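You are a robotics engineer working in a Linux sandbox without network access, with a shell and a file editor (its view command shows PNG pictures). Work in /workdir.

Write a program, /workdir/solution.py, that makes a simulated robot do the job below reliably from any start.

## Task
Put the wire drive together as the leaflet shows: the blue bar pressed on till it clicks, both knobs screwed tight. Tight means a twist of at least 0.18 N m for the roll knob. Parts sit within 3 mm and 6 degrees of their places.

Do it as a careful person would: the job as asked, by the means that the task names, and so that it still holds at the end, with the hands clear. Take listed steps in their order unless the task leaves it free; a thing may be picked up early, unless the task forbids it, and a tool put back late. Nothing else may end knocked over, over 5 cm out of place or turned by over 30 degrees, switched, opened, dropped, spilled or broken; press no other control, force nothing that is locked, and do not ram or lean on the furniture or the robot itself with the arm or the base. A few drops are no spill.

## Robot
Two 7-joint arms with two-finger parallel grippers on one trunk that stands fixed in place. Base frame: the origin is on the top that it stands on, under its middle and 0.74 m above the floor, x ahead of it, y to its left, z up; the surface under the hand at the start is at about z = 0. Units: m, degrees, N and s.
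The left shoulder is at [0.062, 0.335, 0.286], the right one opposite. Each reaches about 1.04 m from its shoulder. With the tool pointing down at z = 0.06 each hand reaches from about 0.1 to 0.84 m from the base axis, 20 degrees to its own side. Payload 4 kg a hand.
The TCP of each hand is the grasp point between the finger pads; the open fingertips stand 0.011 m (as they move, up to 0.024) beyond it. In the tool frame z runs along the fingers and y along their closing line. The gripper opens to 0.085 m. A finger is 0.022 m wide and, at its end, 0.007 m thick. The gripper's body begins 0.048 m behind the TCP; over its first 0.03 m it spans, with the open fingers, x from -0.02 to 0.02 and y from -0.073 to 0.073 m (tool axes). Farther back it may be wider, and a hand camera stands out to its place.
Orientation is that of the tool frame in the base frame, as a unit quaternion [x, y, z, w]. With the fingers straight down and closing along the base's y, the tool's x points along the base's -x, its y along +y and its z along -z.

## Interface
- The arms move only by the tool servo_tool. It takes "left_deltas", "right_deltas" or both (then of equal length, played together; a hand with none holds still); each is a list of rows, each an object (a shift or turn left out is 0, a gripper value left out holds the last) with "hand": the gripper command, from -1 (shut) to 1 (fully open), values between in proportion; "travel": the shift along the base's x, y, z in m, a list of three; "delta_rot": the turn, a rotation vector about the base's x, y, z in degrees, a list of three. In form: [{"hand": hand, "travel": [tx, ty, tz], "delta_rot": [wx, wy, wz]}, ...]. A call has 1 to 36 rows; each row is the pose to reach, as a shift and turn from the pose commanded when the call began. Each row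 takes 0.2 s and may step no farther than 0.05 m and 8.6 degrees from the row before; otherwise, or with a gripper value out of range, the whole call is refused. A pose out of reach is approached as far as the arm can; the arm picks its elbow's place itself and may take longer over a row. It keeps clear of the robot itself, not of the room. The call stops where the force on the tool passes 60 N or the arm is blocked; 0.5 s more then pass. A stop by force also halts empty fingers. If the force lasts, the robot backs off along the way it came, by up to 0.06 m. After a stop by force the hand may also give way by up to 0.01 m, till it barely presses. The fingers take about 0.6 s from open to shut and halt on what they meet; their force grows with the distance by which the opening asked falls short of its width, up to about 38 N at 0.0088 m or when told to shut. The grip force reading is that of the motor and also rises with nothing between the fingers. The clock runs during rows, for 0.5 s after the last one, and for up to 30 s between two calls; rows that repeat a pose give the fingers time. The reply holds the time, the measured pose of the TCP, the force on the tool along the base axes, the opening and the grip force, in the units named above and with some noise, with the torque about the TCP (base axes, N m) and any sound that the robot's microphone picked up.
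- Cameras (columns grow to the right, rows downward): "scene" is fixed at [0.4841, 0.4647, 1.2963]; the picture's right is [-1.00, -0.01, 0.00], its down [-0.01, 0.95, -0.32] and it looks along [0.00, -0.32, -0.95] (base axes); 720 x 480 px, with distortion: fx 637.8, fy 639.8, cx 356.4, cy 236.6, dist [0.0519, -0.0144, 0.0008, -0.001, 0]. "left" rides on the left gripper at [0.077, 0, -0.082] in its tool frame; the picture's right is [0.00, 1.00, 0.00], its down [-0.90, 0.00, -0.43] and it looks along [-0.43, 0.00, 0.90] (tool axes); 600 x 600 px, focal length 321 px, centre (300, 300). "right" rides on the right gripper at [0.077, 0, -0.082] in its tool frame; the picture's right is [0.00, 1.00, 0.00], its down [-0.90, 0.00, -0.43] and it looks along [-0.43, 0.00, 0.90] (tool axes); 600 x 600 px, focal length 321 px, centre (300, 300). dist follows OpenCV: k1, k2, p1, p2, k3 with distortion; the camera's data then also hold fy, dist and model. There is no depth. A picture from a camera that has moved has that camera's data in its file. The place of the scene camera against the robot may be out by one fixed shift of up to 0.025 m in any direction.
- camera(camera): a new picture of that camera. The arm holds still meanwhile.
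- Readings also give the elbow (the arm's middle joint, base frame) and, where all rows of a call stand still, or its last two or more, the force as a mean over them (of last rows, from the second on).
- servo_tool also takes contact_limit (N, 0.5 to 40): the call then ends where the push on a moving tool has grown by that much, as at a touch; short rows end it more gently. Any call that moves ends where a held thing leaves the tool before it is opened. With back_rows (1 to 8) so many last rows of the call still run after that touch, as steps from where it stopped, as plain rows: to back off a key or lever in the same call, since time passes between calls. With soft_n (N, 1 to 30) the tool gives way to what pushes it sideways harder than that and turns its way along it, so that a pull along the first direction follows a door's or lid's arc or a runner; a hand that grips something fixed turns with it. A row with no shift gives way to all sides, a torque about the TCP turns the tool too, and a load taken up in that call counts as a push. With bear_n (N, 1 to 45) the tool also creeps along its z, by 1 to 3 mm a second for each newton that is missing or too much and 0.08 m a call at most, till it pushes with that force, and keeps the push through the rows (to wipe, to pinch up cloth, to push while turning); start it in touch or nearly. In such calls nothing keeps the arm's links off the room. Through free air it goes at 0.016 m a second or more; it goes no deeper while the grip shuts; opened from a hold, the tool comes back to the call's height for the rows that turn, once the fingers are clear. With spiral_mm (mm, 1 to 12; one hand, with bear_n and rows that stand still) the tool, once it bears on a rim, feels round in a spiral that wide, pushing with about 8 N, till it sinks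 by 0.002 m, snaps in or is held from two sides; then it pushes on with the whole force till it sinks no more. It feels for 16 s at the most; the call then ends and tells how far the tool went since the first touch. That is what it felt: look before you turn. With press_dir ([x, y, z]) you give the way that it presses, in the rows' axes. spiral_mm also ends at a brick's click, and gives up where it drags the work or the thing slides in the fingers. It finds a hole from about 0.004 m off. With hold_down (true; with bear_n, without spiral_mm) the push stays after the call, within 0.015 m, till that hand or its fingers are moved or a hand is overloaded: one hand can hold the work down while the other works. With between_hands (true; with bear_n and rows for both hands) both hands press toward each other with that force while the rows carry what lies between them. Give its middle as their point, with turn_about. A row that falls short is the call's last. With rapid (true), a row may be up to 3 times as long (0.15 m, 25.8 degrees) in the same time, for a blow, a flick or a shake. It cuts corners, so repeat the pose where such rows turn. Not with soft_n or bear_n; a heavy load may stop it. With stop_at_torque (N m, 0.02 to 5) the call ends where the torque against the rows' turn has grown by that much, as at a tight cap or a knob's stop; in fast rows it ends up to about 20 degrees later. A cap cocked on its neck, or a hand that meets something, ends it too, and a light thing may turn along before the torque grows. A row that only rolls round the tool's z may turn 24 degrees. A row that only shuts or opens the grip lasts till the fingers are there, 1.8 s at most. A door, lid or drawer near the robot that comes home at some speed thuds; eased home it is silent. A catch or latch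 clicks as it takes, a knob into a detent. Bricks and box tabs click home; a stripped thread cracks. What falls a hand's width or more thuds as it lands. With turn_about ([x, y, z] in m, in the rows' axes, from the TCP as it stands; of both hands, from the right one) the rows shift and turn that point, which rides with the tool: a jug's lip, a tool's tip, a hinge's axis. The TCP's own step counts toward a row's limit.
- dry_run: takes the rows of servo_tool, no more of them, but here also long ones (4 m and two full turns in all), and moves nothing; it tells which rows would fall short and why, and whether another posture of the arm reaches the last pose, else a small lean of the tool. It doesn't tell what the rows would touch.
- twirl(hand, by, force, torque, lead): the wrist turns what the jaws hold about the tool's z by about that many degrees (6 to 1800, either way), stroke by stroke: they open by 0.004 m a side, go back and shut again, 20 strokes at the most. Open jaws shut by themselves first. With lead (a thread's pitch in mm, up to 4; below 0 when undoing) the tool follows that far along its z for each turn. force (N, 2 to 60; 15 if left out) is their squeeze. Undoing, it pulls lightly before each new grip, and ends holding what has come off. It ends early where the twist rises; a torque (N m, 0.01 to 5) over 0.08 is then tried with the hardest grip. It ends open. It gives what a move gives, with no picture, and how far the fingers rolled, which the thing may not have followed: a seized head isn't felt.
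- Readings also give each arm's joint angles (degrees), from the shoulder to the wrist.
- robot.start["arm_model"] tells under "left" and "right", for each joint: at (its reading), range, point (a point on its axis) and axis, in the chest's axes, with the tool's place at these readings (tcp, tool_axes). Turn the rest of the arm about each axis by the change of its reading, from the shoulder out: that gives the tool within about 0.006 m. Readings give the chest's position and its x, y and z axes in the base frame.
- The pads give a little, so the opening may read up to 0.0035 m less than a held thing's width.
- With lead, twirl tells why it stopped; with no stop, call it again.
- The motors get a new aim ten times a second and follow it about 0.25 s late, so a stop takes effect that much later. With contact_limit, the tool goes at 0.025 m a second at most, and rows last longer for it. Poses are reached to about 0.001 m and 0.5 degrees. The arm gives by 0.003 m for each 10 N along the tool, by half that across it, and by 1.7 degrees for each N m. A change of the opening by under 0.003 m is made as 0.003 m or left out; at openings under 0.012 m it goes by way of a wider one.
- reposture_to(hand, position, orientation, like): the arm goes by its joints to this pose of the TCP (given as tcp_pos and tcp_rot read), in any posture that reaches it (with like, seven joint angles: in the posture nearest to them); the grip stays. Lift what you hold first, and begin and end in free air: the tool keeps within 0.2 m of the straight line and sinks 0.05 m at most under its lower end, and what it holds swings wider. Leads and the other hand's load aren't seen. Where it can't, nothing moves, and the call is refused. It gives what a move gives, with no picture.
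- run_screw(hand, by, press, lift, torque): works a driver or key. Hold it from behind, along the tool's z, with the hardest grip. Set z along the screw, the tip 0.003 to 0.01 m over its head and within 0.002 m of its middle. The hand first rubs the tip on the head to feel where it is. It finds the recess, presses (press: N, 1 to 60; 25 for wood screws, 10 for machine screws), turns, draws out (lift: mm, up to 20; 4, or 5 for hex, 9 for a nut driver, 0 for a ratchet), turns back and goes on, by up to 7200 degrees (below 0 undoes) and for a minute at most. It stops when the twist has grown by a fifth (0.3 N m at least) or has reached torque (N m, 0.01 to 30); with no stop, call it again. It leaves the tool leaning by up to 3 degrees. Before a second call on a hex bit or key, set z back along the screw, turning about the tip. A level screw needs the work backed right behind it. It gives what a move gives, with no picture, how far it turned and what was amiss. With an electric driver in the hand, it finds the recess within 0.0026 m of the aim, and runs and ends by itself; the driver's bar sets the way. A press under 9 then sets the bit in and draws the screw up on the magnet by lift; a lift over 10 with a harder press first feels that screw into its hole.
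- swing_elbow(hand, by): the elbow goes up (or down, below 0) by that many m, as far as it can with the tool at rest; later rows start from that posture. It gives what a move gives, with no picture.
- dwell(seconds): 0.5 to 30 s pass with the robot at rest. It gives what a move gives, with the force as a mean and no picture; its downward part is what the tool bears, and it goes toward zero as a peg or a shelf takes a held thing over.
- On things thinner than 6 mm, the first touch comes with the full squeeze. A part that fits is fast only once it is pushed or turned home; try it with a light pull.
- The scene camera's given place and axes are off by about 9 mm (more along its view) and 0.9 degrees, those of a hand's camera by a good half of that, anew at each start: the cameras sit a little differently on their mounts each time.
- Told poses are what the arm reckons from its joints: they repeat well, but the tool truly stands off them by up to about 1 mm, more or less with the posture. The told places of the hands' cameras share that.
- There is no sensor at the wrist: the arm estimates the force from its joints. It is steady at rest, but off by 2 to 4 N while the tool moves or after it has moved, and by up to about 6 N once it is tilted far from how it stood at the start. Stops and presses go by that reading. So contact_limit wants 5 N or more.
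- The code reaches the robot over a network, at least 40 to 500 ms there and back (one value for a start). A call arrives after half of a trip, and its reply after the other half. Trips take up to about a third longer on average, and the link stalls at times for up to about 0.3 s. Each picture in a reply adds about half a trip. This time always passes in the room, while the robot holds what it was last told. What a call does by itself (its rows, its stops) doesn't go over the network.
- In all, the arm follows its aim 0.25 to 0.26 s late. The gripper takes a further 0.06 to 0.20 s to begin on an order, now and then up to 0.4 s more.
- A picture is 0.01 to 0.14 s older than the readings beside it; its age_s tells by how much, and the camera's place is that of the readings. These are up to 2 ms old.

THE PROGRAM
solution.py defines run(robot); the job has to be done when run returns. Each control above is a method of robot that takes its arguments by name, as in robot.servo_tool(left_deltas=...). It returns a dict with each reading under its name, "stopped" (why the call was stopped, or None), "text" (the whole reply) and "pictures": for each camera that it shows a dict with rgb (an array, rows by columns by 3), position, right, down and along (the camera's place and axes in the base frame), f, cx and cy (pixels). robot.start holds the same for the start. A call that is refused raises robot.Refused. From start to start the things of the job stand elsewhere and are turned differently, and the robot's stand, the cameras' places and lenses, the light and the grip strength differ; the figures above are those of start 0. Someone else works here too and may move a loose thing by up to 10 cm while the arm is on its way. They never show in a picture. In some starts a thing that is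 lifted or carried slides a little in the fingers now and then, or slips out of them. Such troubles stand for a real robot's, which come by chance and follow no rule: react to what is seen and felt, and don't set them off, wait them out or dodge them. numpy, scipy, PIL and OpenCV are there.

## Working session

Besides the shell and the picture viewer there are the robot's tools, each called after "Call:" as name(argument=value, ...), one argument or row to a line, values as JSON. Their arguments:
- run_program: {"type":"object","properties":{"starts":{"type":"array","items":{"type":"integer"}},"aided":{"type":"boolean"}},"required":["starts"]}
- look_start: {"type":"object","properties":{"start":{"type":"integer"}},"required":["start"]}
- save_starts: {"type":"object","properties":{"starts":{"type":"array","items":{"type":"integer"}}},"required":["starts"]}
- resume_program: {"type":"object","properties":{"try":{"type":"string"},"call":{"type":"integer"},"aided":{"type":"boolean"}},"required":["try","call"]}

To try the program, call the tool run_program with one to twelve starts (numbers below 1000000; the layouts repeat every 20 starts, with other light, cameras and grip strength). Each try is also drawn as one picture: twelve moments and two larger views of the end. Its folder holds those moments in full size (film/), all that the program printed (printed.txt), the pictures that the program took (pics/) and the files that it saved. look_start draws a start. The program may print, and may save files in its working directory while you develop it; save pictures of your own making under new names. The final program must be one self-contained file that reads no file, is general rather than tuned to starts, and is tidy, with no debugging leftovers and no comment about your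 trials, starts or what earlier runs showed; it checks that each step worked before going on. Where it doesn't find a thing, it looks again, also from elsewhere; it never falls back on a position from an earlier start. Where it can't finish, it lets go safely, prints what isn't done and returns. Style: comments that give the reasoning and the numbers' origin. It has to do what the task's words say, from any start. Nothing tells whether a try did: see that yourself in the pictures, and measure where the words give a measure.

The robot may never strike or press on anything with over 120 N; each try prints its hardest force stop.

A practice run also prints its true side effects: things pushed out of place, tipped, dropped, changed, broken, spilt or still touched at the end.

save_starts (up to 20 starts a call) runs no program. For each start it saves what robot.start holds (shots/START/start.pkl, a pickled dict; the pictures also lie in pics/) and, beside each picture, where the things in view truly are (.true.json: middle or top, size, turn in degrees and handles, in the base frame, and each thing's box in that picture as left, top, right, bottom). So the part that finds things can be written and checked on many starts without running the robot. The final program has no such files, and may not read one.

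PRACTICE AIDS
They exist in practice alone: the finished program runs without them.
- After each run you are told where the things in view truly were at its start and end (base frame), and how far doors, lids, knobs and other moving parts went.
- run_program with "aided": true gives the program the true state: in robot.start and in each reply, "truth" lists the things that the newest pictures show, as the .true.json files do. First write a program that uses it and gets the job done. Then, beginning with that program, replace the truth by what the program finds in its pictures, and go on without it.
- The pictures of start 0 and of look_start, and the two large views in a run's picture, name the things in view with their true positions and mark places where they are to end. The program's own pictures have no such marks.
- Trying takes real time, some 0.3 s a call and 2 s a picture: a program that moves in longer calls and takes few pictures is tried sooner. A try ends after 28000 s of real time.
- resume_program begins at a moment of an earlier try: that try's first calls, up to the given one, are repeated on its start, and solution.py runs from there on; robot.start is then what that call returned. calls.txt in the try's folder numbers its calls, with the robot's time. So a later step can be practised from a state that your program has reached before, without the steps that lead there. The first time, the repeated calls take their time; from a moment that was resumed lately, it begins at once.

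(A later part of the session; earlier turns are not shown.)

```bash
cd /workdir && sed -n 325,381p src/a_geometry.py; sed -n 1,296p src/b_vision.py
```

```text
                [(*at, 61) for at in PINS], entry=12.5, drop=0, tips=3.5, offsets=[0, -5, 5], waist=19)
BAR = Kind('keeper bar', 15.5, [block(92, 15.9, 0.3, 12.7), block(43.3, 7.9, 12.7, 15.1)],
           [drum(4, 0.3, 12.7, x) for x in (-34, 34)], 180, ANY_FACE,
           [(0, -15.5, 74)], entry=6.5, drop=2.5, tips=3, offsets=[0, -22, 22], waist=19)
KNOB = Kind('roll knob', 31, [drum(11.3, 0.5, 3.3), drum(7.7, 3.3, 16.9), drum(13.5, 16.9, 30.5)], [], 0,
            [turn(y=86), turn(y=-86), turn(y=180)],
            [(*at, 73) for at in SHAFTS], entry=7.5, drop=7.5, tips=19, offsets=[0], waist=24)
KINDS = [GUIDE, DRIVE, PRESSURE, BAR, KNOB]  # the leaflet's order
BUSH = np.array([9.0, 0.0, -4.0])  # the brass bush on the guide's narrow faces, nearer its underside


class Part:
    def __init__(self, kind, pose, trust=0.0, is_perched=False):
        self.kind, self.pose = kind, pose
        self.trust = trust  # up to 1.5 for one close picture that shows all its edges
        self.is_perched = is_perched  # on or against the housing, rather than flat on the table

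    def solids(self, margin=0.0):
        return placed(self.kind.solids, self.pose, margin)

    def is_upright(self):
        return self.pose[2, 2] > 0.95

    def overlaps(self, other):
        """Whether the two lie so much in one place that they must be one thing."""
        points = apply(other.pose, other.kind.skin)
        return apart(self.pose, other.pose) < 12 or min(solid.distance(points).min() for solid in self.solids()) < -3


# ---------------------------------------------------------------------------- the hand

DOWN = turn(y=180)  # the tool pointing down, closing along y, its camera toward -x
PAD_HALF_WIDTH = 11.0
CAMERA = np.array([77.0, 0.0, -82.0])


def fingertip(opening):
    """How far the fingertips stand beyond the TCP; they swing on links 57 mm long."""
    return min(np.sqrt(57.1 ** 2 - (opening / 2 - 4.9) ** 2) - 32, 24.0)


def finger_solids(opening, tip=None):
    """Pads, their backings, inner links, heels and outer links, in the tool's frame."""
    tip, half, solids = tip or fingertip(opening), opening / 2, []
    heel = np.array([0, half + 25.7, tip - 51])
    knee = np.array([0, 60, heel[2] - np.sqrt(47.7 ** 2 - (60 - heel[1]) ** 2)])
    for side in (-1, 1):
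        solids += [box(-x, x, side * half, side * (half + thick), tip - back, tip - front)
                   for x, thick, back, front in ((PAD_HALF_WIDTH, 7.5, 38, 0), (7.5, 14.5, 46, 6.5),
                                                 (19.5, 15, 80, 39), (14, 33, 58, 44))]
        solids.append(rod(9, heel * [1, side, 1], knee * [1, side, 1]))
    return solids


# The links' cranks, the body, its front, the box on its back, the camera, and the wrist's plate.
PALM = [block(24, 134, -100, -62), drum(44, -310, -95), block(40, 80, -100, -48),
        box(-58, -30, -19, 19, -123, -82), box(40, 101, -17, 17, -140, -80), box(0, 86, -46, 46, -176, -139)]


# ---------------------------------------------------------------------------- pictures

def filled(outlines, size):
    """A mask of the convex hulls of several sets of pixels."""
    mask = np.zeros(size, np.uint8)
    for outline in outlines:
        cv2.fillConvexPoly(mask, cv2.convexHull(np.round(outline * 16).astype(np.int32)), 1, shift=4)
    return mask


class View:
    """A picture of a hand camera, with the pose and opening of that hand."""

    def __init__(self, picture, arm):
        self.rgb = picture['rgb'].astype(np.float32)
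        self.focal = picture['f']
        self.centre = np.array([picture['cx'], picture['cy']]) - 0.5  # pixels count from their middles
        axes = np.array([picture['right'], picture['down'], picture['along']]).T
        self.told = shift(*np.array(picture['position']) * 1000)
        self.told[:3, :3] = Rotation.from_matrix(axes).as_matrix()
        self.arm, self.tool, self.opening = arm, arm.pose, arm.opening

    @property
    def pose(self):
        return self.told @ self.arm.mount

    @property
    def eye(self):
        return self.pose[:3, 3]

    def hand(self, margin):
        return placed(finger_solids(self.opening) + PALM[:3], self.tool, margin)

    def pixels(self, points):
        """Project points that are given in the camera's frame."""
        return points[..., :2] / np.maximum(points[..., 2:], 1) * self.focal + self.centre

    def project(self, points):
        return self.pixels(apply(inv(self.pose), points))

    def rays(self, pixels):
        flat = (pixels - self.centre) / self.focal
        return unit(np.c_[flat, np.ones(len(flat))] @ self.pose[:3, :3].T)

    def on_level(self, pixels, z):
        """Where the pixels' rays come down to height z; very far off if they never do."""
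        rays = self.rays(pixels)
        return self.eye + rays * ((z - self.eye[2]) / np.minimum(rays[:, 2], -1e-3))[:, None]

    def detail_at(self, point):
        return self.focal / norm(point - self.eye)

    def inside(self, pixels, border=0):
        return ((pixels > border) & (pixels < np.array(self.rgb.shape[1::-1]) - 1 - border)).all(-1)

    def sample(self, pixels, image=None):
        """The picture's values at a two-dimensional array of pixels."""
        return cv2.remap(self.rgb if image is None else image, pixels.astype(np.float32), None,
                         cv2.INTER_LINEAR, borderMode=cv2.BORDER_REPLICATE)

    def silhouette(self, solids):
        return filled([self.project(solid.corners()) for solid in solids], self.rgb.shape[:2])

    def expected_edges(self, shape, in_camera, others):
        """The shape's edge points that nothing hides, with their pixels and normals there."""
        points, along = shape.edges(inv(in_camera)[:3, 3])
        pixels = self.pixels(apply(in_camera, points))
        tangents = unit(self.pixels(apply(in_camera, points + 0.1 * along)) - pixels)
        shown = self.inside(pixels, 8)
        shown &= ~hidden_by(others + self.hand(1.0), apply(self.pose @ in_camera, points), self.eye)
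        return points[shown], pixels[shown], (tangents[:, ::-1] * [-1, 1])[shown]

    def find_edges(self, pixels, normals, reach):
        """Offset and strength of the best step in colour within `reach` pixels along each normal."""
        offsets = np.arange(-reach - 2, reach + 2.01, 0.25)
        lines = pixels[:, None] + offsets[:, None] * normals[:, None]
        beside = (normals[:, ::-1] * [-1, 1])[:, None]
        profiles = sum(self.sample(lines + side * beside) for side in (-1, 0, 1)) / 3
        profiles = cv2.GaussianBlur(profiles, (9, 1), 2.0)
        steps = norm(profiles[:, 10:-6] - profiles[:, 6:-10], axis=2)
        offsets = offsets[8:-8]
        before, here, after = steps[:, :-2], steps[:, 1:-1], steps[:, 2:]
        peaks = np.where((here >= before) & (here > after), here, 0)
        rows = np.arange(len(pixels))
        best = (peaks * np.exp(-(offsets[1:-1] / reach) ** 2)).argmax(1)
        bend = np.minimum((before - 2 * here + after)[rows, best], -1e-6)
        between = np.clip(0.5 * (before - after)[rows, best] / bend, -0.5, 0.5)
        return offsets[1:-1][best] + 0.25 * between, peaks[rows, best]


# ---------------------------------------------------------------------------- fitting shapes

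FAINT_EDGE, CLEAR_EDGE = 4.0, 14.0  # grey levels per pixel; the grain stays under the first
Match = namedtuple('Match', 'view points pixels normals weights')


def match_edges(view, shape, in_camera, others, reach):
    points, pixels, normals = view.expected_edges(shape, in_camera, others)
    if len(points) < 8:
        return Match(view, points, pixels, normals, np.zeros(len(points)))
    offsets, strengths = view.find_edges(pixels, normals, reach)
    weights = np.clip((strengths - FAINT_EDGE) / (CLEAR_EDGE - FAINT_EDGE), 0, 1)
    return Match(view, points, pixels + offsets[:, None] * normals, normals, weights)


def misses(match, in_camera):
    """By how many pixels the shape's edges miss those in the picture."""
    pixels = match.view.pixels(apply(in_camera, match.points))
    return ((pixels - match.pixels) * match.normals).sum(1)


def support(match, in_camera):
    """The share of the expected edge points that the picture bears out."""
    good = (np.abs(misses(match, in_camera)) < 1.0) & (match.weights > 0)
    return good.sum() / max(len(good), 20)


def adjust(matches, in_camera, spread, start=None):
    """The values for which in_camera(values, view) explains the matches best.

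    `spread` tells how far each value may be expected to be from zero. Neighbouring edge
    points err together, so each counts as good to a pixel only; stray ones fade out.
    """
    def residuals(values):
        miss = np.concatenate([misses(m, in_camera(values, m.view)) * m.weights for m in matches])
        return np.r_[np.sign(miss) * 0.6 * np.sqrt(np.log1p((miss / 0.6) ** 2)), values / spread]

    start = np.zeros(len(spread)) if start is None else start
    return least_squares(residuals, start, x_scale=np.minimum(spread, 1.0), max_nfev=20).x


def fit_pose(views, shape, pose, spread, others=(), axes=None, start=None):
    """Refine a pose by small shifts and turns along `axes`; returns it with its support."""
    axes = np.eye(4) if axes is None else axes
    pivot = shift(*pose[:3, 3]) @ shift(*-axes[:3, 3]) @ axes
    spread = np.maximum(spread, 1e-3)

    def in_camera(values, view):
        return inv(view.pose) @ pivot @ nudge(values) @ inv(pivot) @ pose

    values = np.zeros(6) if start is None else start
    for reach in (3.5, 2.5, 1.75):
        matches = [match_edges(view, shape, in_camera(values, view), list(others), reach)
                   for view in views]
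        values = adjust(matches, in_camera, spread, values)
    borne_out = np.mean([support(match, in_camera(values, match.view)) for match in matches])
    return views[0].pose @ in_camera(values, views[0]), borne_out


def edge_scores(view, shape, poses, others):
    """For each of many nearby poses, how many of its edge points lie on steps in the picture."""
    middle = poses[len(poses) // 2]
    points, _, normals = view.expected_edges(shape, inv(view.pose) @ middle, others)
    if not len(points):
        return np.zeros(len(poses))
    in_camera = inv(view.pose) @ np.array(poses)
    pixels = view.pixels(np.einsum('nij,pj->npi', in_camera[:, :3, :3], points) + in_camera[:, None, :3, 3])
    soft = cv2.GaussianBlur(view.rgb, (0, 0), 1.0)
    steps = norm(view.sample(pixels + normals, soft) - view.sample(pixels - normals, soft), axis=2)
    return np.tanh(steps / (2 * CLEAR_EDGE)).sum(1)


def best_pose(views, shape, poses, others=()):
    """The one of many nearby poses whose edges lie best on those in the pictures."""
    return poses[np.argmax(sum(edge_scores(view, shape, poses, list(others)) for view in views))]


# ---------------------------------------------------------------------------- finding things

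def find_leaflet(views):
    """The leaflet's pose and a length that surely covers it, or None.

    Its print is the only rich pattern over the table, so features matched between pictures
    of one camera lie mostly on one leaning plane.
    """
    sift, features, points = cv2.SIFT_create(contrastThreshold=0.02), [], [np.zeros((0, 3))]
    for view in views:
        spots, looks = sift.detectAndCompute(view.rgb.mean(2).astype(np.uint8), None)
        if len(spots) > 10:
            features.append((view, view.rays(np.array([spot.pt for spot in spots])), looks))
    for (one, rays_one, looks_one), (two, rays_two, looks_two) in itertools.combinations(features, 2):
        if one.arm is not two.arm:
            continue
        pairs = np.array([(a.queryIdx, a.trainIdx)
                          for a, b in cv2.BFMatcher().knnMatch(looks_one, looks_two, k=2)
                          if a.distance < 0.8 * b.distance], int).reshape(-1, 2)
        first, second, baseline = rays_one[pairs[:, 0]], rays_two[pairs[:, 1]], two.eye - one.eye
        across = np.cross(first, second)
        depth = (np.cross(baseline, second) * across).sum(1) / ((across ** 2).sum(1) + 1e-9)
        meet = (np.abs(unit(across) @ baseline) < 4) & (norm(across, axis=1) > 0.1)
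        points.append((one.eye + depth[:, None] * first)[meet & (depth > 100) & (depth < 900)])
    points = np.vstack(points)
    points = points[(points[:, 2] > 20) & (points[:, 2] < 275)]
    if len(points) < 30:
        return None
    planes = []
    for yaw in range(360):
        local = apply(turn(z=-yaw), points)
        foot = local[:, 1] - local[:, 2] * np.tan(np.radians(LEAFLET_LEAN))
        near = np.abs(foot - foot[:, None]) < 7
        on_plane = near[near.sum(1).argmax()]
        planes.append((on_plane.sum(), yaw, np.median(foot[on_plane]), local[on_plane, 0]))
    count, yaw, foot, along = max(planes, key=lambda plane: plane[0])
    first, last = np.percentile(along, [3, 97])  # stray matches lie on the plane too
    if count < 30 or not 0.6 < (last - first) / LEAFLET_LENGTH < 1.05:
        return None
    # The print's features lie about 10 mm left of the board's middle.
    return turn(z=yaw) @ shift((first + last) / 2 + 10, foot), 2 * LEAFLET_LENGTH - (last - first)


def trace_leaflet(views, rough):
    """The leaflet's pose from the board's edges, starting up to 40 mm off along it."""
    poses = [rough @ shift(x, y) @ turn(z=yaw) for yaw in (-1, -0.5, 0, 0.5, 1)
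             for x in range(-40, 41, 2) for y in range(-12, 13, 2)]
    return best_pose(views, BOARD, poses)


def find_housing(views, leaflet):
    """Likely poses of the housing, best first: a light plate with four dark collars and a dark motor."""
    cell = 3.0
    xs, ys = np.meshgrid(np.arange(0, 900, cell), np.arange(-550, 550, cell))
    level = np.stack([xs, ys, np.full_like(xs, 60)], -1)
    maps = []
    for view in views:
        pixels = view.project(level)
        blocked = hidden_by(leaflet + view.hand(0), level.reshape(-1, 3), view.eye)
        # Glints on the steel are clipped so that they do not outweigh the dark marks.
        grey = np.minimum(view.sample(pixels, cv2.GaussianBlur(view.rgb.mean(2), (0, 0), 0.8)), 150)
        maps.append((grey, view.inside(pixels) & ~blocked.reshape(xs.shape)))
    ticks = np.arange(-36, 37) * cell
    patch = np.stack([*np.meshgrid(ticks, ticks), np.zeros((len(ticks),) * 2)], -1).reshape(-1, 3)
    yaws, scores = range(0, 360, 10), []
    for yaw in yaws:
        local = apply(turn(z=-yaw), patch)
        motor = block(20, 38, -1, 1, -25, -81).distance(local) < 0
        collars = np.min([collar.distance(local + 60 * UP) for collar in COLLARS], axis=0) < -0.5
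        used = motor | (block(120, 82, -1, 1, 0, 1).distance(local) < 0)
        light = ~(motor | collars)
        pattern = unit((light - light[used].mean()) * used).reshape(len(ticks), -1)
        window, total = used.reshape(pattern.shape).astype(np.float32), 0
        for grey, seen in maps:
            sums = cv2.filter2D(grey, -1, window)
            scatter = cv2.filter2D(grey * grey, -1, window) - sums * sums / used.sum()
            likeness = cv2.filter2D(grey, -1, pattern) / np.sqrt(np.abs(scatter) + 100 * used.sum())
            # Uncalibrated cameras disagree by up to 10 mm.
            total = total + cv2.blur(cv2.dilate(np.maximum(likeness * seen, 0) ** 4, None), (5, 5))
        scores.append(total)
    scores, poses = np.array(scores), []
    for _ in range(3):
        index, row, column = np.unravel_index(scores.argmax(), scores.shape)
        poses.append(shift(xs[row, column], ys[row, column]) @ turn(z=yaws[index]))
        scores[:, np.hypot(xs - xs[row, column], ys - ys[row, column]) < 60] = 0
    return poses


def housing_in(view, guess):
    """The housing's pose as one close picture shows it, starting up to 20 mm and 8 degrees off."""
    steps = np.arange(-20, 21, 2.0)
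    pose = best_pose([view], HOUSING, [shift(x, y) @ guess @ turn(z=yaw) for yaw in range(-8, 9, 2)
                                     for x in steps for y in steps])
    return fit_pose([view], HOUSING, pose, (5, 5, 8, 0, 0, 3))


def calibrate(views, sightings):
    """The camera's true seat on the hand and the housing's pose, from several sightings.

    The housing stands on the table, at z = 0. The camera's told place is off by some
    millimetres and half a degree.
    """
    def in_camera(values, view):
        return inv(view.told @ nudge(values)) @ shift(*values[6:8]) @ rough @ turn(z=values[8])

    rough = shift(*sightings[0][:2, 3]) @ turn(z=yaw_of(sightings[0]))
    spread, values = np.array([8, 8, 8, 1, 1, 1, 20, 20, 5.0]), None
    seen = [inv(view.pose) @ pose for view, pose in zip(views, sightings)]
    for reach in (2.0, 2.5, 1.75):
        matches = [match_edges(view, HOUSING, pose, [], reach) for view, pose in zip(views, seen)]
        values = adjust(matches, in_camera, spread, values)
        seen = [in_camera(values, view) for view in views]
    supports = [support(match, pose) for match, pose in zip(matches, seen)]
    return nudge(values), shift(*values[6:8]) @ rough @ turn(z=values[8]), supports


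class Tints:
    """A picture's colours against the table's, which takes out the light's cast and shadows.

    In logarithms of colour ratios the grey and black parts are 0.2 bluer than the beige
    table, brass is 0.5 or more less blue, and the red and blue parts stand out further still.
    """

    def __init__(self, view, fixtures):
        rows, columns = view.rgb.shape[:2]
        coarse = np.stack(np.meshgrid(np.arange(0.5, columns, 2), np.arange(0.5, rows, 2)), -1)
        ground = view.on_level(coarse.reshape(-1, 2), 0)
```

```bash
cd /workdir && cat src/c_arm.py src/d_plan.py
```

```text
# ---------------------------------------------------------------------------- the arms

UPPER_ARM, FOREARM, WRIST_TO_TCP = 421.0, 314.0, 309.5  # from the robot's arm model
MOST_ROLL = 150  # the last joint turns 175 either way; the elbow's own swing takes up the rest


def pose_of(stance):
    """The tool's pose for a stance: its position, its lean about x and y, and its yaw."""
    return shift(*stance[:3]) @ turn(*stance[3:5]) @ turn(z=stance[5]) @ DOWN


def stance_of(pose, near_yaw=0.0):
    lean = unit(np.cross(-UP, pose[:3, 2])) * angle_between(-UP, pose[:3, 2])
    yaw = yaw_of(turn(*-lean) @ pose @ DOWN)
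    return np.r_[pose[:3, 3], lean[:2], yaw + 360 * round((near_yaw - yaw) / 360)]


def going_on(stances, poses):
    """The stances, followed by those of poses that differ by less than half a turn."""
    for pose in poses:
        stances = [*stances, stance_of(pose, stances[-1][5])]
    return stances


def between(stances, step, swing=7.0):
    """Poses along straight legs through the stances, no more than a step and a swing apart."""
    poses = []
    for start, end in zip(stances, stances[1:]):
        way = end - start
        count = int(np.ceil(max(norm(way[:3]) / step, norm(way[3:]) / swing)))
        poses += [pose_of(start + way * (done + 1) / count) for done in range(count)]
    return poses


class Arm:
    def __init__(self, robot, side):
        self.robot, self.side = robot, side
        self.outward = 1 if side == 'left' else -1
        self.shoulder = np.array([60.0, 335.0 * self.outward, 286.0])
        self.mount = np.eye(4)  # from the camera's told place to its true one
        self.clicks = 0  # how many it has heard
        self.read(robot.start)

    def read(self, reply):
        self.reply = reply
        self.pose = shift(*np.array(reply[f'{self.side}_tcp_pos']) * 1000)
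        self.pose[:3, :3] = Rotation.from_quat(reply[f'{self.side}_tcp_rot']).as_matrix()
        self.opening = reply[f'{self.side}_grip_width'] * 1000
        self.twist = reply[f'{self.side}_torque'][2]
        self.clicks += len(re.findall('heard:.*(snap|click)', reply.get('text', '')))

    def ask(self, control, **arguments):
        try:
            return getattr(self.robot, control)(**arguments)
        except self.robot.Refused as refusal:
            raise Setback(f'the robot refused: {refusal}') from refusal

    def look(self):
        return View(self.ask('camera', camera=self.side)['pictures'][self.side], self)

    def to_wrist(self, pose):
        return pose[:3, 3] - WRIST_TO_TCP * pose[:3, 2] - self.shoulder

    def heading(self, pose):
        way = self.to_wrist(pose)
        return np.degrees(np.arctan2(way[1], way[0]))

    def roll_at(self, pose):
        """The wrist's roll with the elbow up, 0 with the camera away from the shoulder.

        It is infinite where the arm would be nearly stretched or folded, or its wrist nearly
        straight or at the end of its bend.
        """
        way = self.to_wrist(pose)
        reach, way = norm(way), unit(way)
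        if not 290 < reach < 722:
            return np.inf
        along = (UPPER_ARM ** 2 - FOREARM ** 2 + reach ** 2) / (2 * reach)
        forearm = (reach - along) * way - np.sqrt(UPPER_ARM ** 2 - along ** 2) * unit(UP - way[2] * way)
        if not 14 < angle_between(forearm, pose[:3, 2]) < 112:
            return np.inf
        return np.degrees(np.arctan2(forearm @ pose[:3, 1], forearm @ pose[:3, 0]))

    def reaches(self, *poses):
        return all(abs(self.roll_at(pose)) < MOST_ROLL for pose in poses)

    def stance(self, pose=None):
        """The stance of a pose, or the present one, its yaw counting whole turns as the wrist does."""
        if pose is None:
            pose, roll = self.pose, -self.outward * self.reply[f'{self.side}_joint angles'][6]
        else:
            roll = self.roll_at(pose)
        return stance_of(pose, self.heading(pose) + 180 + np.clip(roll, -180, 180))

    def rows(self, poses):
        rows, before = [], np.zeros(3)
        for pose in poses:
            # Past half a turn the rotation vector has to grow on, not flip over.
            short = turn_of(pose @ inv(self.pose))
            before = min(short, short - 360 * unit(short), key=lambda way: norm(way - before))
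            rows.append({'travel': ((pose - self.pose)[:3, 3] / 1000).tolist(), 'delta_rot': before.tolist()})
        return {f'{self.side}_deltas': rows}

    def can_follow(self, stances):
        """Ask the robot, which also knows its elbow's place and its own body."""
        poses = between(stances, 400, 80)
        return not poses or 'every row is in reach' in self.ask('dry_run', **self.rows(poses))['text']

    def follow(self, stances, step, **options):
        """Move through the stances; tells whether the last one was reached.

        The arm ignores an error under 1 mm after a long step but not after a short one, so the
        last step is 3 mm long, and it is repeated for the arm to settle.
        """
        way = stances[-1] - stances[-2]
        if step > 3 and norm(way[:3]) > 6:
            stances = [*stances[:-1], stances[-1] - way * 3 / norm(way[:3]), stances[-1]]
        poses = between(stances, step)
        for first in range(0, len(poses), 34):
            some = poses[first:first + 34]
            self.read(self.ask('servo_tool', **self.rows(some + some[-1:] * 2), **options))
            if self.reply['stopped'] or apart(self.pose, some[-1]) > 5:
                return False
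        return True

    def move(self, *poses, step=30.0, **options):
        return self.follow(going_on([self.stance()], poses), step, **options)

    def grip(self, opening):
        if abs(opening - self.opening) > 1.5:
            row = {'hand': float(np.clip(2 * opening / FULLY_OPEN - 1, -1, 1))}
            self.read(self.ask('servo_tool', **{f'{self.side}_deltas': [row, row]}))

    def bear(self, force, **options):
        """Push straight down with a force, standing still for 1.6 s or as long as a spiral takes."""
        rows = self.rows([self.pose] * 8)
        self.read(self.ask('servo_tool', **rows, bear_n=force, press_dir=[0, 0, -1], **options))

    def twirl(self, **options):
        self.read(self.ask('twirl', hand=self.side, **options))


# ---------------------------------------------------------------------------- the table

class Bench:
    """What stands on the table, as far as it has been seen."""

    def __init__(self, housing, leaflet, length):
        self.fitted, self.loose = [], []
        self.place(housing, leaflet, length)

    def place(self, housing, leaflet, length):
        self.housing, self.leaflet = housing, leaflet
        self.board = leaflet_solids(leaflet, length)
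        self.fixed_points = np.vstack([solid.skin(10) for solid in self.board + STAND]
                                      + [solid.skin(4) for solid in placed(HOUSING.solids, housing)])

    def fixtures(self):
        return (self.board + STAND + placed(HOUSING.solids, self.housing, 3)
                + [solid for part in self.fitted for solid in part.solids(2)])

    def solids(self):
        return placed(HOUSING.solids, self.housing) + [solid for part in self.fitted + self.loose
                                                       for solid in part.solids()]

    def obstacles(self, *left_out):
        """Points on everything that the hand must not touch."""
        return np.vstack([self.fixed_points] + [apply(part.pose, part.kind.skin)
                                                for part in self.fitted + self.loose if part not in left_out])

    def update(self, view):
        """Take in the loose parts that a picture shows, and return them."""
        tints = Tints(view, self.fixtures())
        seen = spot_parts(view, tints, self.fixtures())
        for old in list(self.loose):
            twin = next((new for new in seen if new.overlaps(old)), None)
            if twin is None:
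                body = view.silhouette(old.solids(-1)) > 0
                if body.sum() > 20 and tints.table[body].mean() > 0.7:
                    self.loose.remove(old)
            # A glint can make a knob's top look like a steel roll, so another kind needs better proof.
            elif twin.trust > old.trust * (0.7 if twin.kind is old.kind else 1.3):
                self.loose.remove(old)
            else:
                seen.remove(twin)
        self.loose += seen
        return seen

    def free_spots(self):
        """Places with room for a part and the fingers.

        They lie between things that stand on the table, so they are surely on it too.
        """
        standing = [(0, 0), (60, 335), (60, -335), self.housing[:2, 3], self.leaflet[:2, 3]]
        outline = cv2.convexHull(np.float32(standing))
        obstacles = self.obstacles()
        obstacles = obstacles[obstacles[:, 2] < 100, :2]
        return [(x, y) for x in range(0, 900, 25) for y in range(-500, 500, 25)
                if cv2.pointPolygonTest(outline, (x, y), True) > 20
                and norm(obstacles - (x, y), axis=1).min() > 60]


# ---------------------------------------------------------------------------- planning

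STAND_OFF = 70.0   # the last look at a part is taken from so far back
PICK_GAP = 10.0    # the fingers come down so much wider than the part
NARROW_GAP = 5.0   # or so much where there is little room, as on the housing
LOOSE_HEIGHT = 31.0  # the tallest part; one may stand anywhere, unseen

# The tool's pose on a part, the part's width there, and the tool's pose that then seats the
# part: None if the grasp is only good for moving it to a free spot.
Grasp = namedtuple('Grasp', 'tool width home gap', defaults=[PICK_GAP])
# A part in the fingers, with its pose in the tool's frame and the support for that pose.
Load = namedtuple('Load', 'kind pose width support')


@functools.lru_cache(maxsize=64)
def hand_solids(width, gap):
    """The hand as it opens by a gap round a width. The palm, known less well, counts as 4 mm larger."""
    solids = finger_solids(width + gap, fingertip(width)) + placed(PALM, np.eye(4), 4)
    return solids, np.vstack([solid.corners() for solid in solids])


def clearance(tool, width, gap, obstacles, load=None, floor=0.0):
    """The least distance from the hand and its load to the obstacles and the floor."""
    solids, corners = hand_solids(width, gap)
    if load:
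        solids = solids + placed(load.kind.solids, load.pose)
        corners = np.vstack([corners, apply(load.pose, load.kind.corners)])
    local = apply(inv(tool), obstacles)
    local = local[((local > corners.min(0) - 20) & (local < corners.max(0) + 20)).all(1)]
    return min([20, apply(tool, corners)[:, 2].min() - floor]
               + [solid.distance(local).min() for solid in solids if len(local)])


def lean_of(tool):
    return angle_between(tool[:3, 2], -UP)


def closing_along(line):
    """The yaw that lays y along a level line."""
    return turn(z=np.degrees(np.arctan2(-line[0], line[1])))


def purchase(pinch, in_tool):
    """How far inside the rims of both pads a part is touched."""
    tip, depths = fingertip(pinch.width), []
    for face in pinch.faces:
        x, _, z = apply(in_tool, face).T
        depths.append(np.minimum(PAD_HALF_WIDTH - np.abs(x), tip - z).max())
    return min(depths)


def landing(load):
    """The tool's pose that puts its load down at the origin, as nearly upright as it can, or None.

    The pads must be level and the hand clear of the table. The tool may lean by 60 degrees,
    but past 46 a roll is rather let go at a slant.
    """
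    def flaws(tool):
        part = tool @ load.pose
        return load.kind.quarter_turns(part), tool[2, 2] > -0.69, -abs(part[2, 2])

    tools = load.kind.lyings @ inv(load.pose)
    corners = hand_solids(load.width, PICK_GAP)[1]
    tools = [tool for tool in tools[(tools[:, 2, 2] < -0.49) & (np.abs(tools[:, 2, 1]) < 0.1)]
             if apply(tool, corners)[:, 2].min() > 1]
    return min(tools, key=flaws, default=None)


def released(load, tool):
    return Part(load.kind, load.kind.settled(tool @ load.pose))


class Planner:
    """Chooses grasps, viewpoints and routes for one arm."""

    def __init__(self, arm, bench):
        self.arm, self.bench = arm, bench
        self.failed = []  # tool poses that did not work out; others are tried first

    def failures(self, tool):
        return sum(apart(tool, old) < 15 and norm(turn_of(inv(old) @ tool)) < 25 for old in self.failed)

    def effort(self, tool):
        """Lower for an upright tool with its wrist in mid-range, and near its present yaw."""
        swing = abs(self.arm.stance(tool)[5] - self.arm.stance()[5])
        roll = abs(self.arm.roll_at(tool))
        return 3 * lean_of(tool) + max(roll - 90, 0) + 0.3 * swing + 150 * self.failures(tool)

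    def holds(self, kind, seat):
        """Grasps, given in a part's frame, in which the hand can seat it; each with a cost."""
        obstacles, found = self.bench.obstacles(*(part for part in self.bench.loose if part.is_perched)), []
        for (line, width, _), offset in itertools.product(kind.pinches, kind.offsets):
            hold = closing_along(line) @ shift(offset, 0, kind.tips + fingertip(width)) @ DOWN
            tool = seat @ hold
            if line[2] == 0 and self.arm.reaches(tool, shift(z=80) @ tool):
                room = clearance(tool, width, NARROW_GAP, obstacles)
                if room > 1.2:
                    cost = 60 * max(2.8 - room, 0) + 2 * abs(offset)
                    found.append((cost + max(abs(self.arm.roll_at(tool)) - 90, 0), Grasp(hold, width, tool)))
        return found

    def best(self, options, part):
        """The cheapest of (cost, grasp) options that has room; tight ones come last."""
        obstacles = self.bench.obstacles(part)
        options = [(cost + self.effort(grasp.tool), grasp) for cost, grasp in options
                   if self.arm.reaches(grasp.tool, grasp.tool @ shift(z=-STAND_OFF))]
        options.sort(key=lambda option: option[0])
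        rooms, given = {}, set()
        for gap, least in ((PICK_GAP, 4), (PICK_GAP, 1), (NARROW_GAP, 0.5)):
            for _, grasp in options:
                key = grasp.tool.round(2).tobytes()
                if (key, gap) not in rooms:
                    # The fingertips come near the table on purpose, so it counts as lower.
                    rooms[key, gap] = min(clearance(grasp.tool @ shift(z=-back), grasp.width, gap, obstacles, floor=-2)
                                          for back in (0, STAND_OFF / 3, STAND_OFF))
                if rooms[key, gap] > least and key not in given:
                    given.add(key)
                    yield grasp._replace(gap=gap)

    def direct_grasps(self, part, holds):
        turns = [turn(z=yaw) for yaw in range(0, 360, part.kind.period or 10)]
        return self.best([(cost, hold._replace(tool=part.pose @ same @ hold.tool))
                          for cost, hold in holds for same in turns], part)

    def free_grasps(self, part, righting):
        """Grasps with a leaning tool, for giving a part a quarter turn or just moving it."""
        kind, options = part.kind, []
        turns_left = 2 if part.is_perched else kind.quarter_turns(part.pose) - righting
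        leans = (35, 40, 45, 50, 55) if righting and not kind.is_roll else (0, 15, 30, 45, 55)
        pitches = set(np.outer(leans, (-1, 1)).flat)
        offsets = (0, -22, 22, -35, 35) if kind is BAR else (0, -5, 5, -8, 8, -11, 11)
        lifts = range(0, 21, 4) if part.is_perched else (0,)
        waist = kind.waist if righting or kind is KNOB else 0
        for pinch in kind.pinches:
            closing = part.pose[:3, :3] @ pinch.line
            if abs(closing[2]) > (0.6 if part.is_perched else 0.09):
                continue
            frame = closing_along(closing) @ turn(x=np.degrees(np.arcsin(closing[2])) * part.is_perched)
            middle = apply(part.pose, waist * (UP - pinch.line[2] * pinch.line))
            for pitch, offset, lift in itertools.product(pitches, offsets, lifts):
                axes = frame @ turn(y=pitch) @ DOWN
                # The pads' square ends are centred on this point; their corners stay off the table.
                point = middle + apply(frame, np.array([offset, 0, lift]))
                point[2] = max(point[2], 3 + PAD_HALF_WIDTH * (abs(axes[2, 0]) + abs(axes[2, 2])))
                tool = shift(*point) @ axes @ shift(z=PAD_HALF_WIDTH - fingertip(pinch.width))
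                load = Load(kind, inv(tool) @ part.pose, pinch.width, 0)
                depth = purchase(pinch, load.pose)
                after = landing(load) if depth > 3 and self.arm.reaches(tool) else None
                if after is not None and kind.quarter_turns(after @ load.pose) <= turns_left:
                    cost = 4 * lean_of(after) + 3 * abs(offset) + 15 * max(8 - depth, 0)
                    options.append((cost, Grasp(tool, pinch.width, None)))
        return self.best(options, part)

    def onward_grasps(self, part, holds):
        """Grasps that take a part to its seat or, if it is not upright, a quarter turn nearer to that."""
        if part.is_perched:
            return iter(())
        return self.direct_grasps(part, holds) if part.is_upright() else self.free_grasps(part, True)

    def resting_places(self, load, holds):
        """Poses of the tool that set the load down on a free spot, as nearly upright as it can.

        With `holds`, the part must then lie so that the next grasp can take it onward.
        """
        obstacles, down = self.bench.obstacles(), landing(load)
        # Best is a spot in the middle of the arm's reach, near by, and not on the other arm's side.
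        spots = sorted(self.bench.free_spots(),
                       key=lambda spot: abs(norm(spot - self.arm.shoulder[:2]) - 520)
                       + 0.3 * norm(spot - self.arm.pose[:2, 3]) + max(-self.arm.outward * spot[1], 0))
        for spot in spots[:40] if down is not None else ():
            tools = [shift(*spot) @ turn(z=yaw) @ down for yaw in range(0, 360, 20)]
            tools = [tool for tool in tools if self.arm.reaches(tool, tool @ shift(z=-STAND_OFF))]
            for tool in sorted(tools, key=self.effort):
                if clearance(tool, load.width, PICK_GAP, obstacles, load, floor=-8) > 7 and (
                        not holds or next(self.onward_grasps(released(load, tool), holds), None)):
                    yield tool
                    break

    def grasp(self, part, holds):
        """The best way to take a part onward, or else to a better place on the table."""
        for grasp in itertools.chain(itertools.islice(self.onward_grasps(part, holds), 6),
                                     itertools.islice(self.free_grasps(part, False), 6)):
            load = Load(part.kind, inv(grasp.tool) @ part.pose, grasp.width, 0)
            if grasp.home is not None or next(self.resting_places(load, holds), None) is not None:
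                return grasp
        return None

    def sight(self, tool, part):
        """How good a view the camera has of a part, up to 1; of the guide, it should include the bush."""
        eye = apply(tool, CAMERA)
        is_side_on = part.kind is GUIDE and abs(unit(apply(inv(part.pose), eye))[0]) < 0.3
        hidden = hidden_by(self.bench.fixtures(), apply(part.pose, 0.8 * part.kind.skin), eye)
        is_flat = unit(eye - part.pose[:3, 3])[2] < 0.5
        return 1 - hidden.mean() - 0.25 * is_side_on - 0.5 * is_flat - 0.3 * self.failures(tool)

    def vantages(self, point, distance, leans=(0, 20, 40)):
        """Poses from which the hand, open or shut, points at a point and its camera sees it, best first."""
        outward = unit(np.cross(point - self.arm.shoulder, UP))
        tools = [shift(*point) @ turn(*lean * outward) @ turn(z=yaw) @ DOWN @ shift(z=-distance)
                 for lean in leans for yaw in range(0, 360, 30)]
        obstacles = self.bench.obstacles()
        return [tool for tool in sorted(filter(self.arm.reaches, tools), key=self.effort)
                if min(clearance(tool, 0, gap, obstacles, floor=LOOSE_HEIGHT) for gap in (25, FULLY_OPEN)) > 10
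                and not hidden_by(self.bench.board + STAND, point[None], apply(tool, CAMERA))[0]]

    def routes(self, goal, load):
        """Clear ways to the goal, the lowest first: up, across, and down.

        Where the camera would swing into the leaflet, the way bends out in front of it, or the
        turning is done before or after.
        """
        start, end = self.arm.stance(), self.arm.stance(goal)
        obstacles, rooms = self.bench.obstacles(), {}

        def room_at(pose, floor):
            key = (pose.round(1).tobytes(), floor)
            if key not in rooms:
                is_reached = self.arm.roll_at(pose) < np.inf
                rooms[key] = clearance(pose, self.arm.opening, 0, obstacles, load, floor) if is_reached else -99
            return rooms[key]

        def is_clear(stances, room, floor, step=25):
            return all(room_at(pose, floor) >= room for pose in between(stances, step, 12))

        def top(stance, height):
            """The end of a clear way up: straight, back along the tool, or flatter still."""
            pose, climb = pose_of(stance), max(height - stance[2], 0)
            for slant in (0, 1, 2):
                way = climb * (UP + slant * (pose[:3, 2] / pose[2, 2] - UP))
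                if is_clear([stance, stance + np.r_[way, 0, 0, 0]], min(room_at(pose, -9) - 1, 2), -9, 10):
                    return stance + np.r_[way, 0, 0, 0]
            return None

        if norm(end[:2] - start[:2]) < 15 and is_clear([start, end], 5, 0, 10):
            yield [start, end]
        lowest = min(start[2], end[2])
        for height in np.arange(lowest, max(lowest, 300) + 1, 15):
            first, last = top(start, height), top(end, height)
            if first is None:  # a part that is hooked on something can still only leave upward
                first = np.r_[start[:2], height, start[3:]]
            if last is None or room_at(pose_of(last), LOOSE_HEIGHT) < 10:
                continue
            for bend, shares in itertools.product((0, 80, 160), ((0.5, 0.5), (0, 1), (1, 1), (0, 0))):
                middle = (first + last)[:5] / 2 - bend * np.r_[self.bench.leaflet[:3, 1], 0, 0]
                across = [first, *(np.r_[middle, start[5] + share * (end - start)[5]] for share in shares), last]
                if is_clear(across, 10, LOOSE_HEIGHT):
                    yield [start, *across, end]
```

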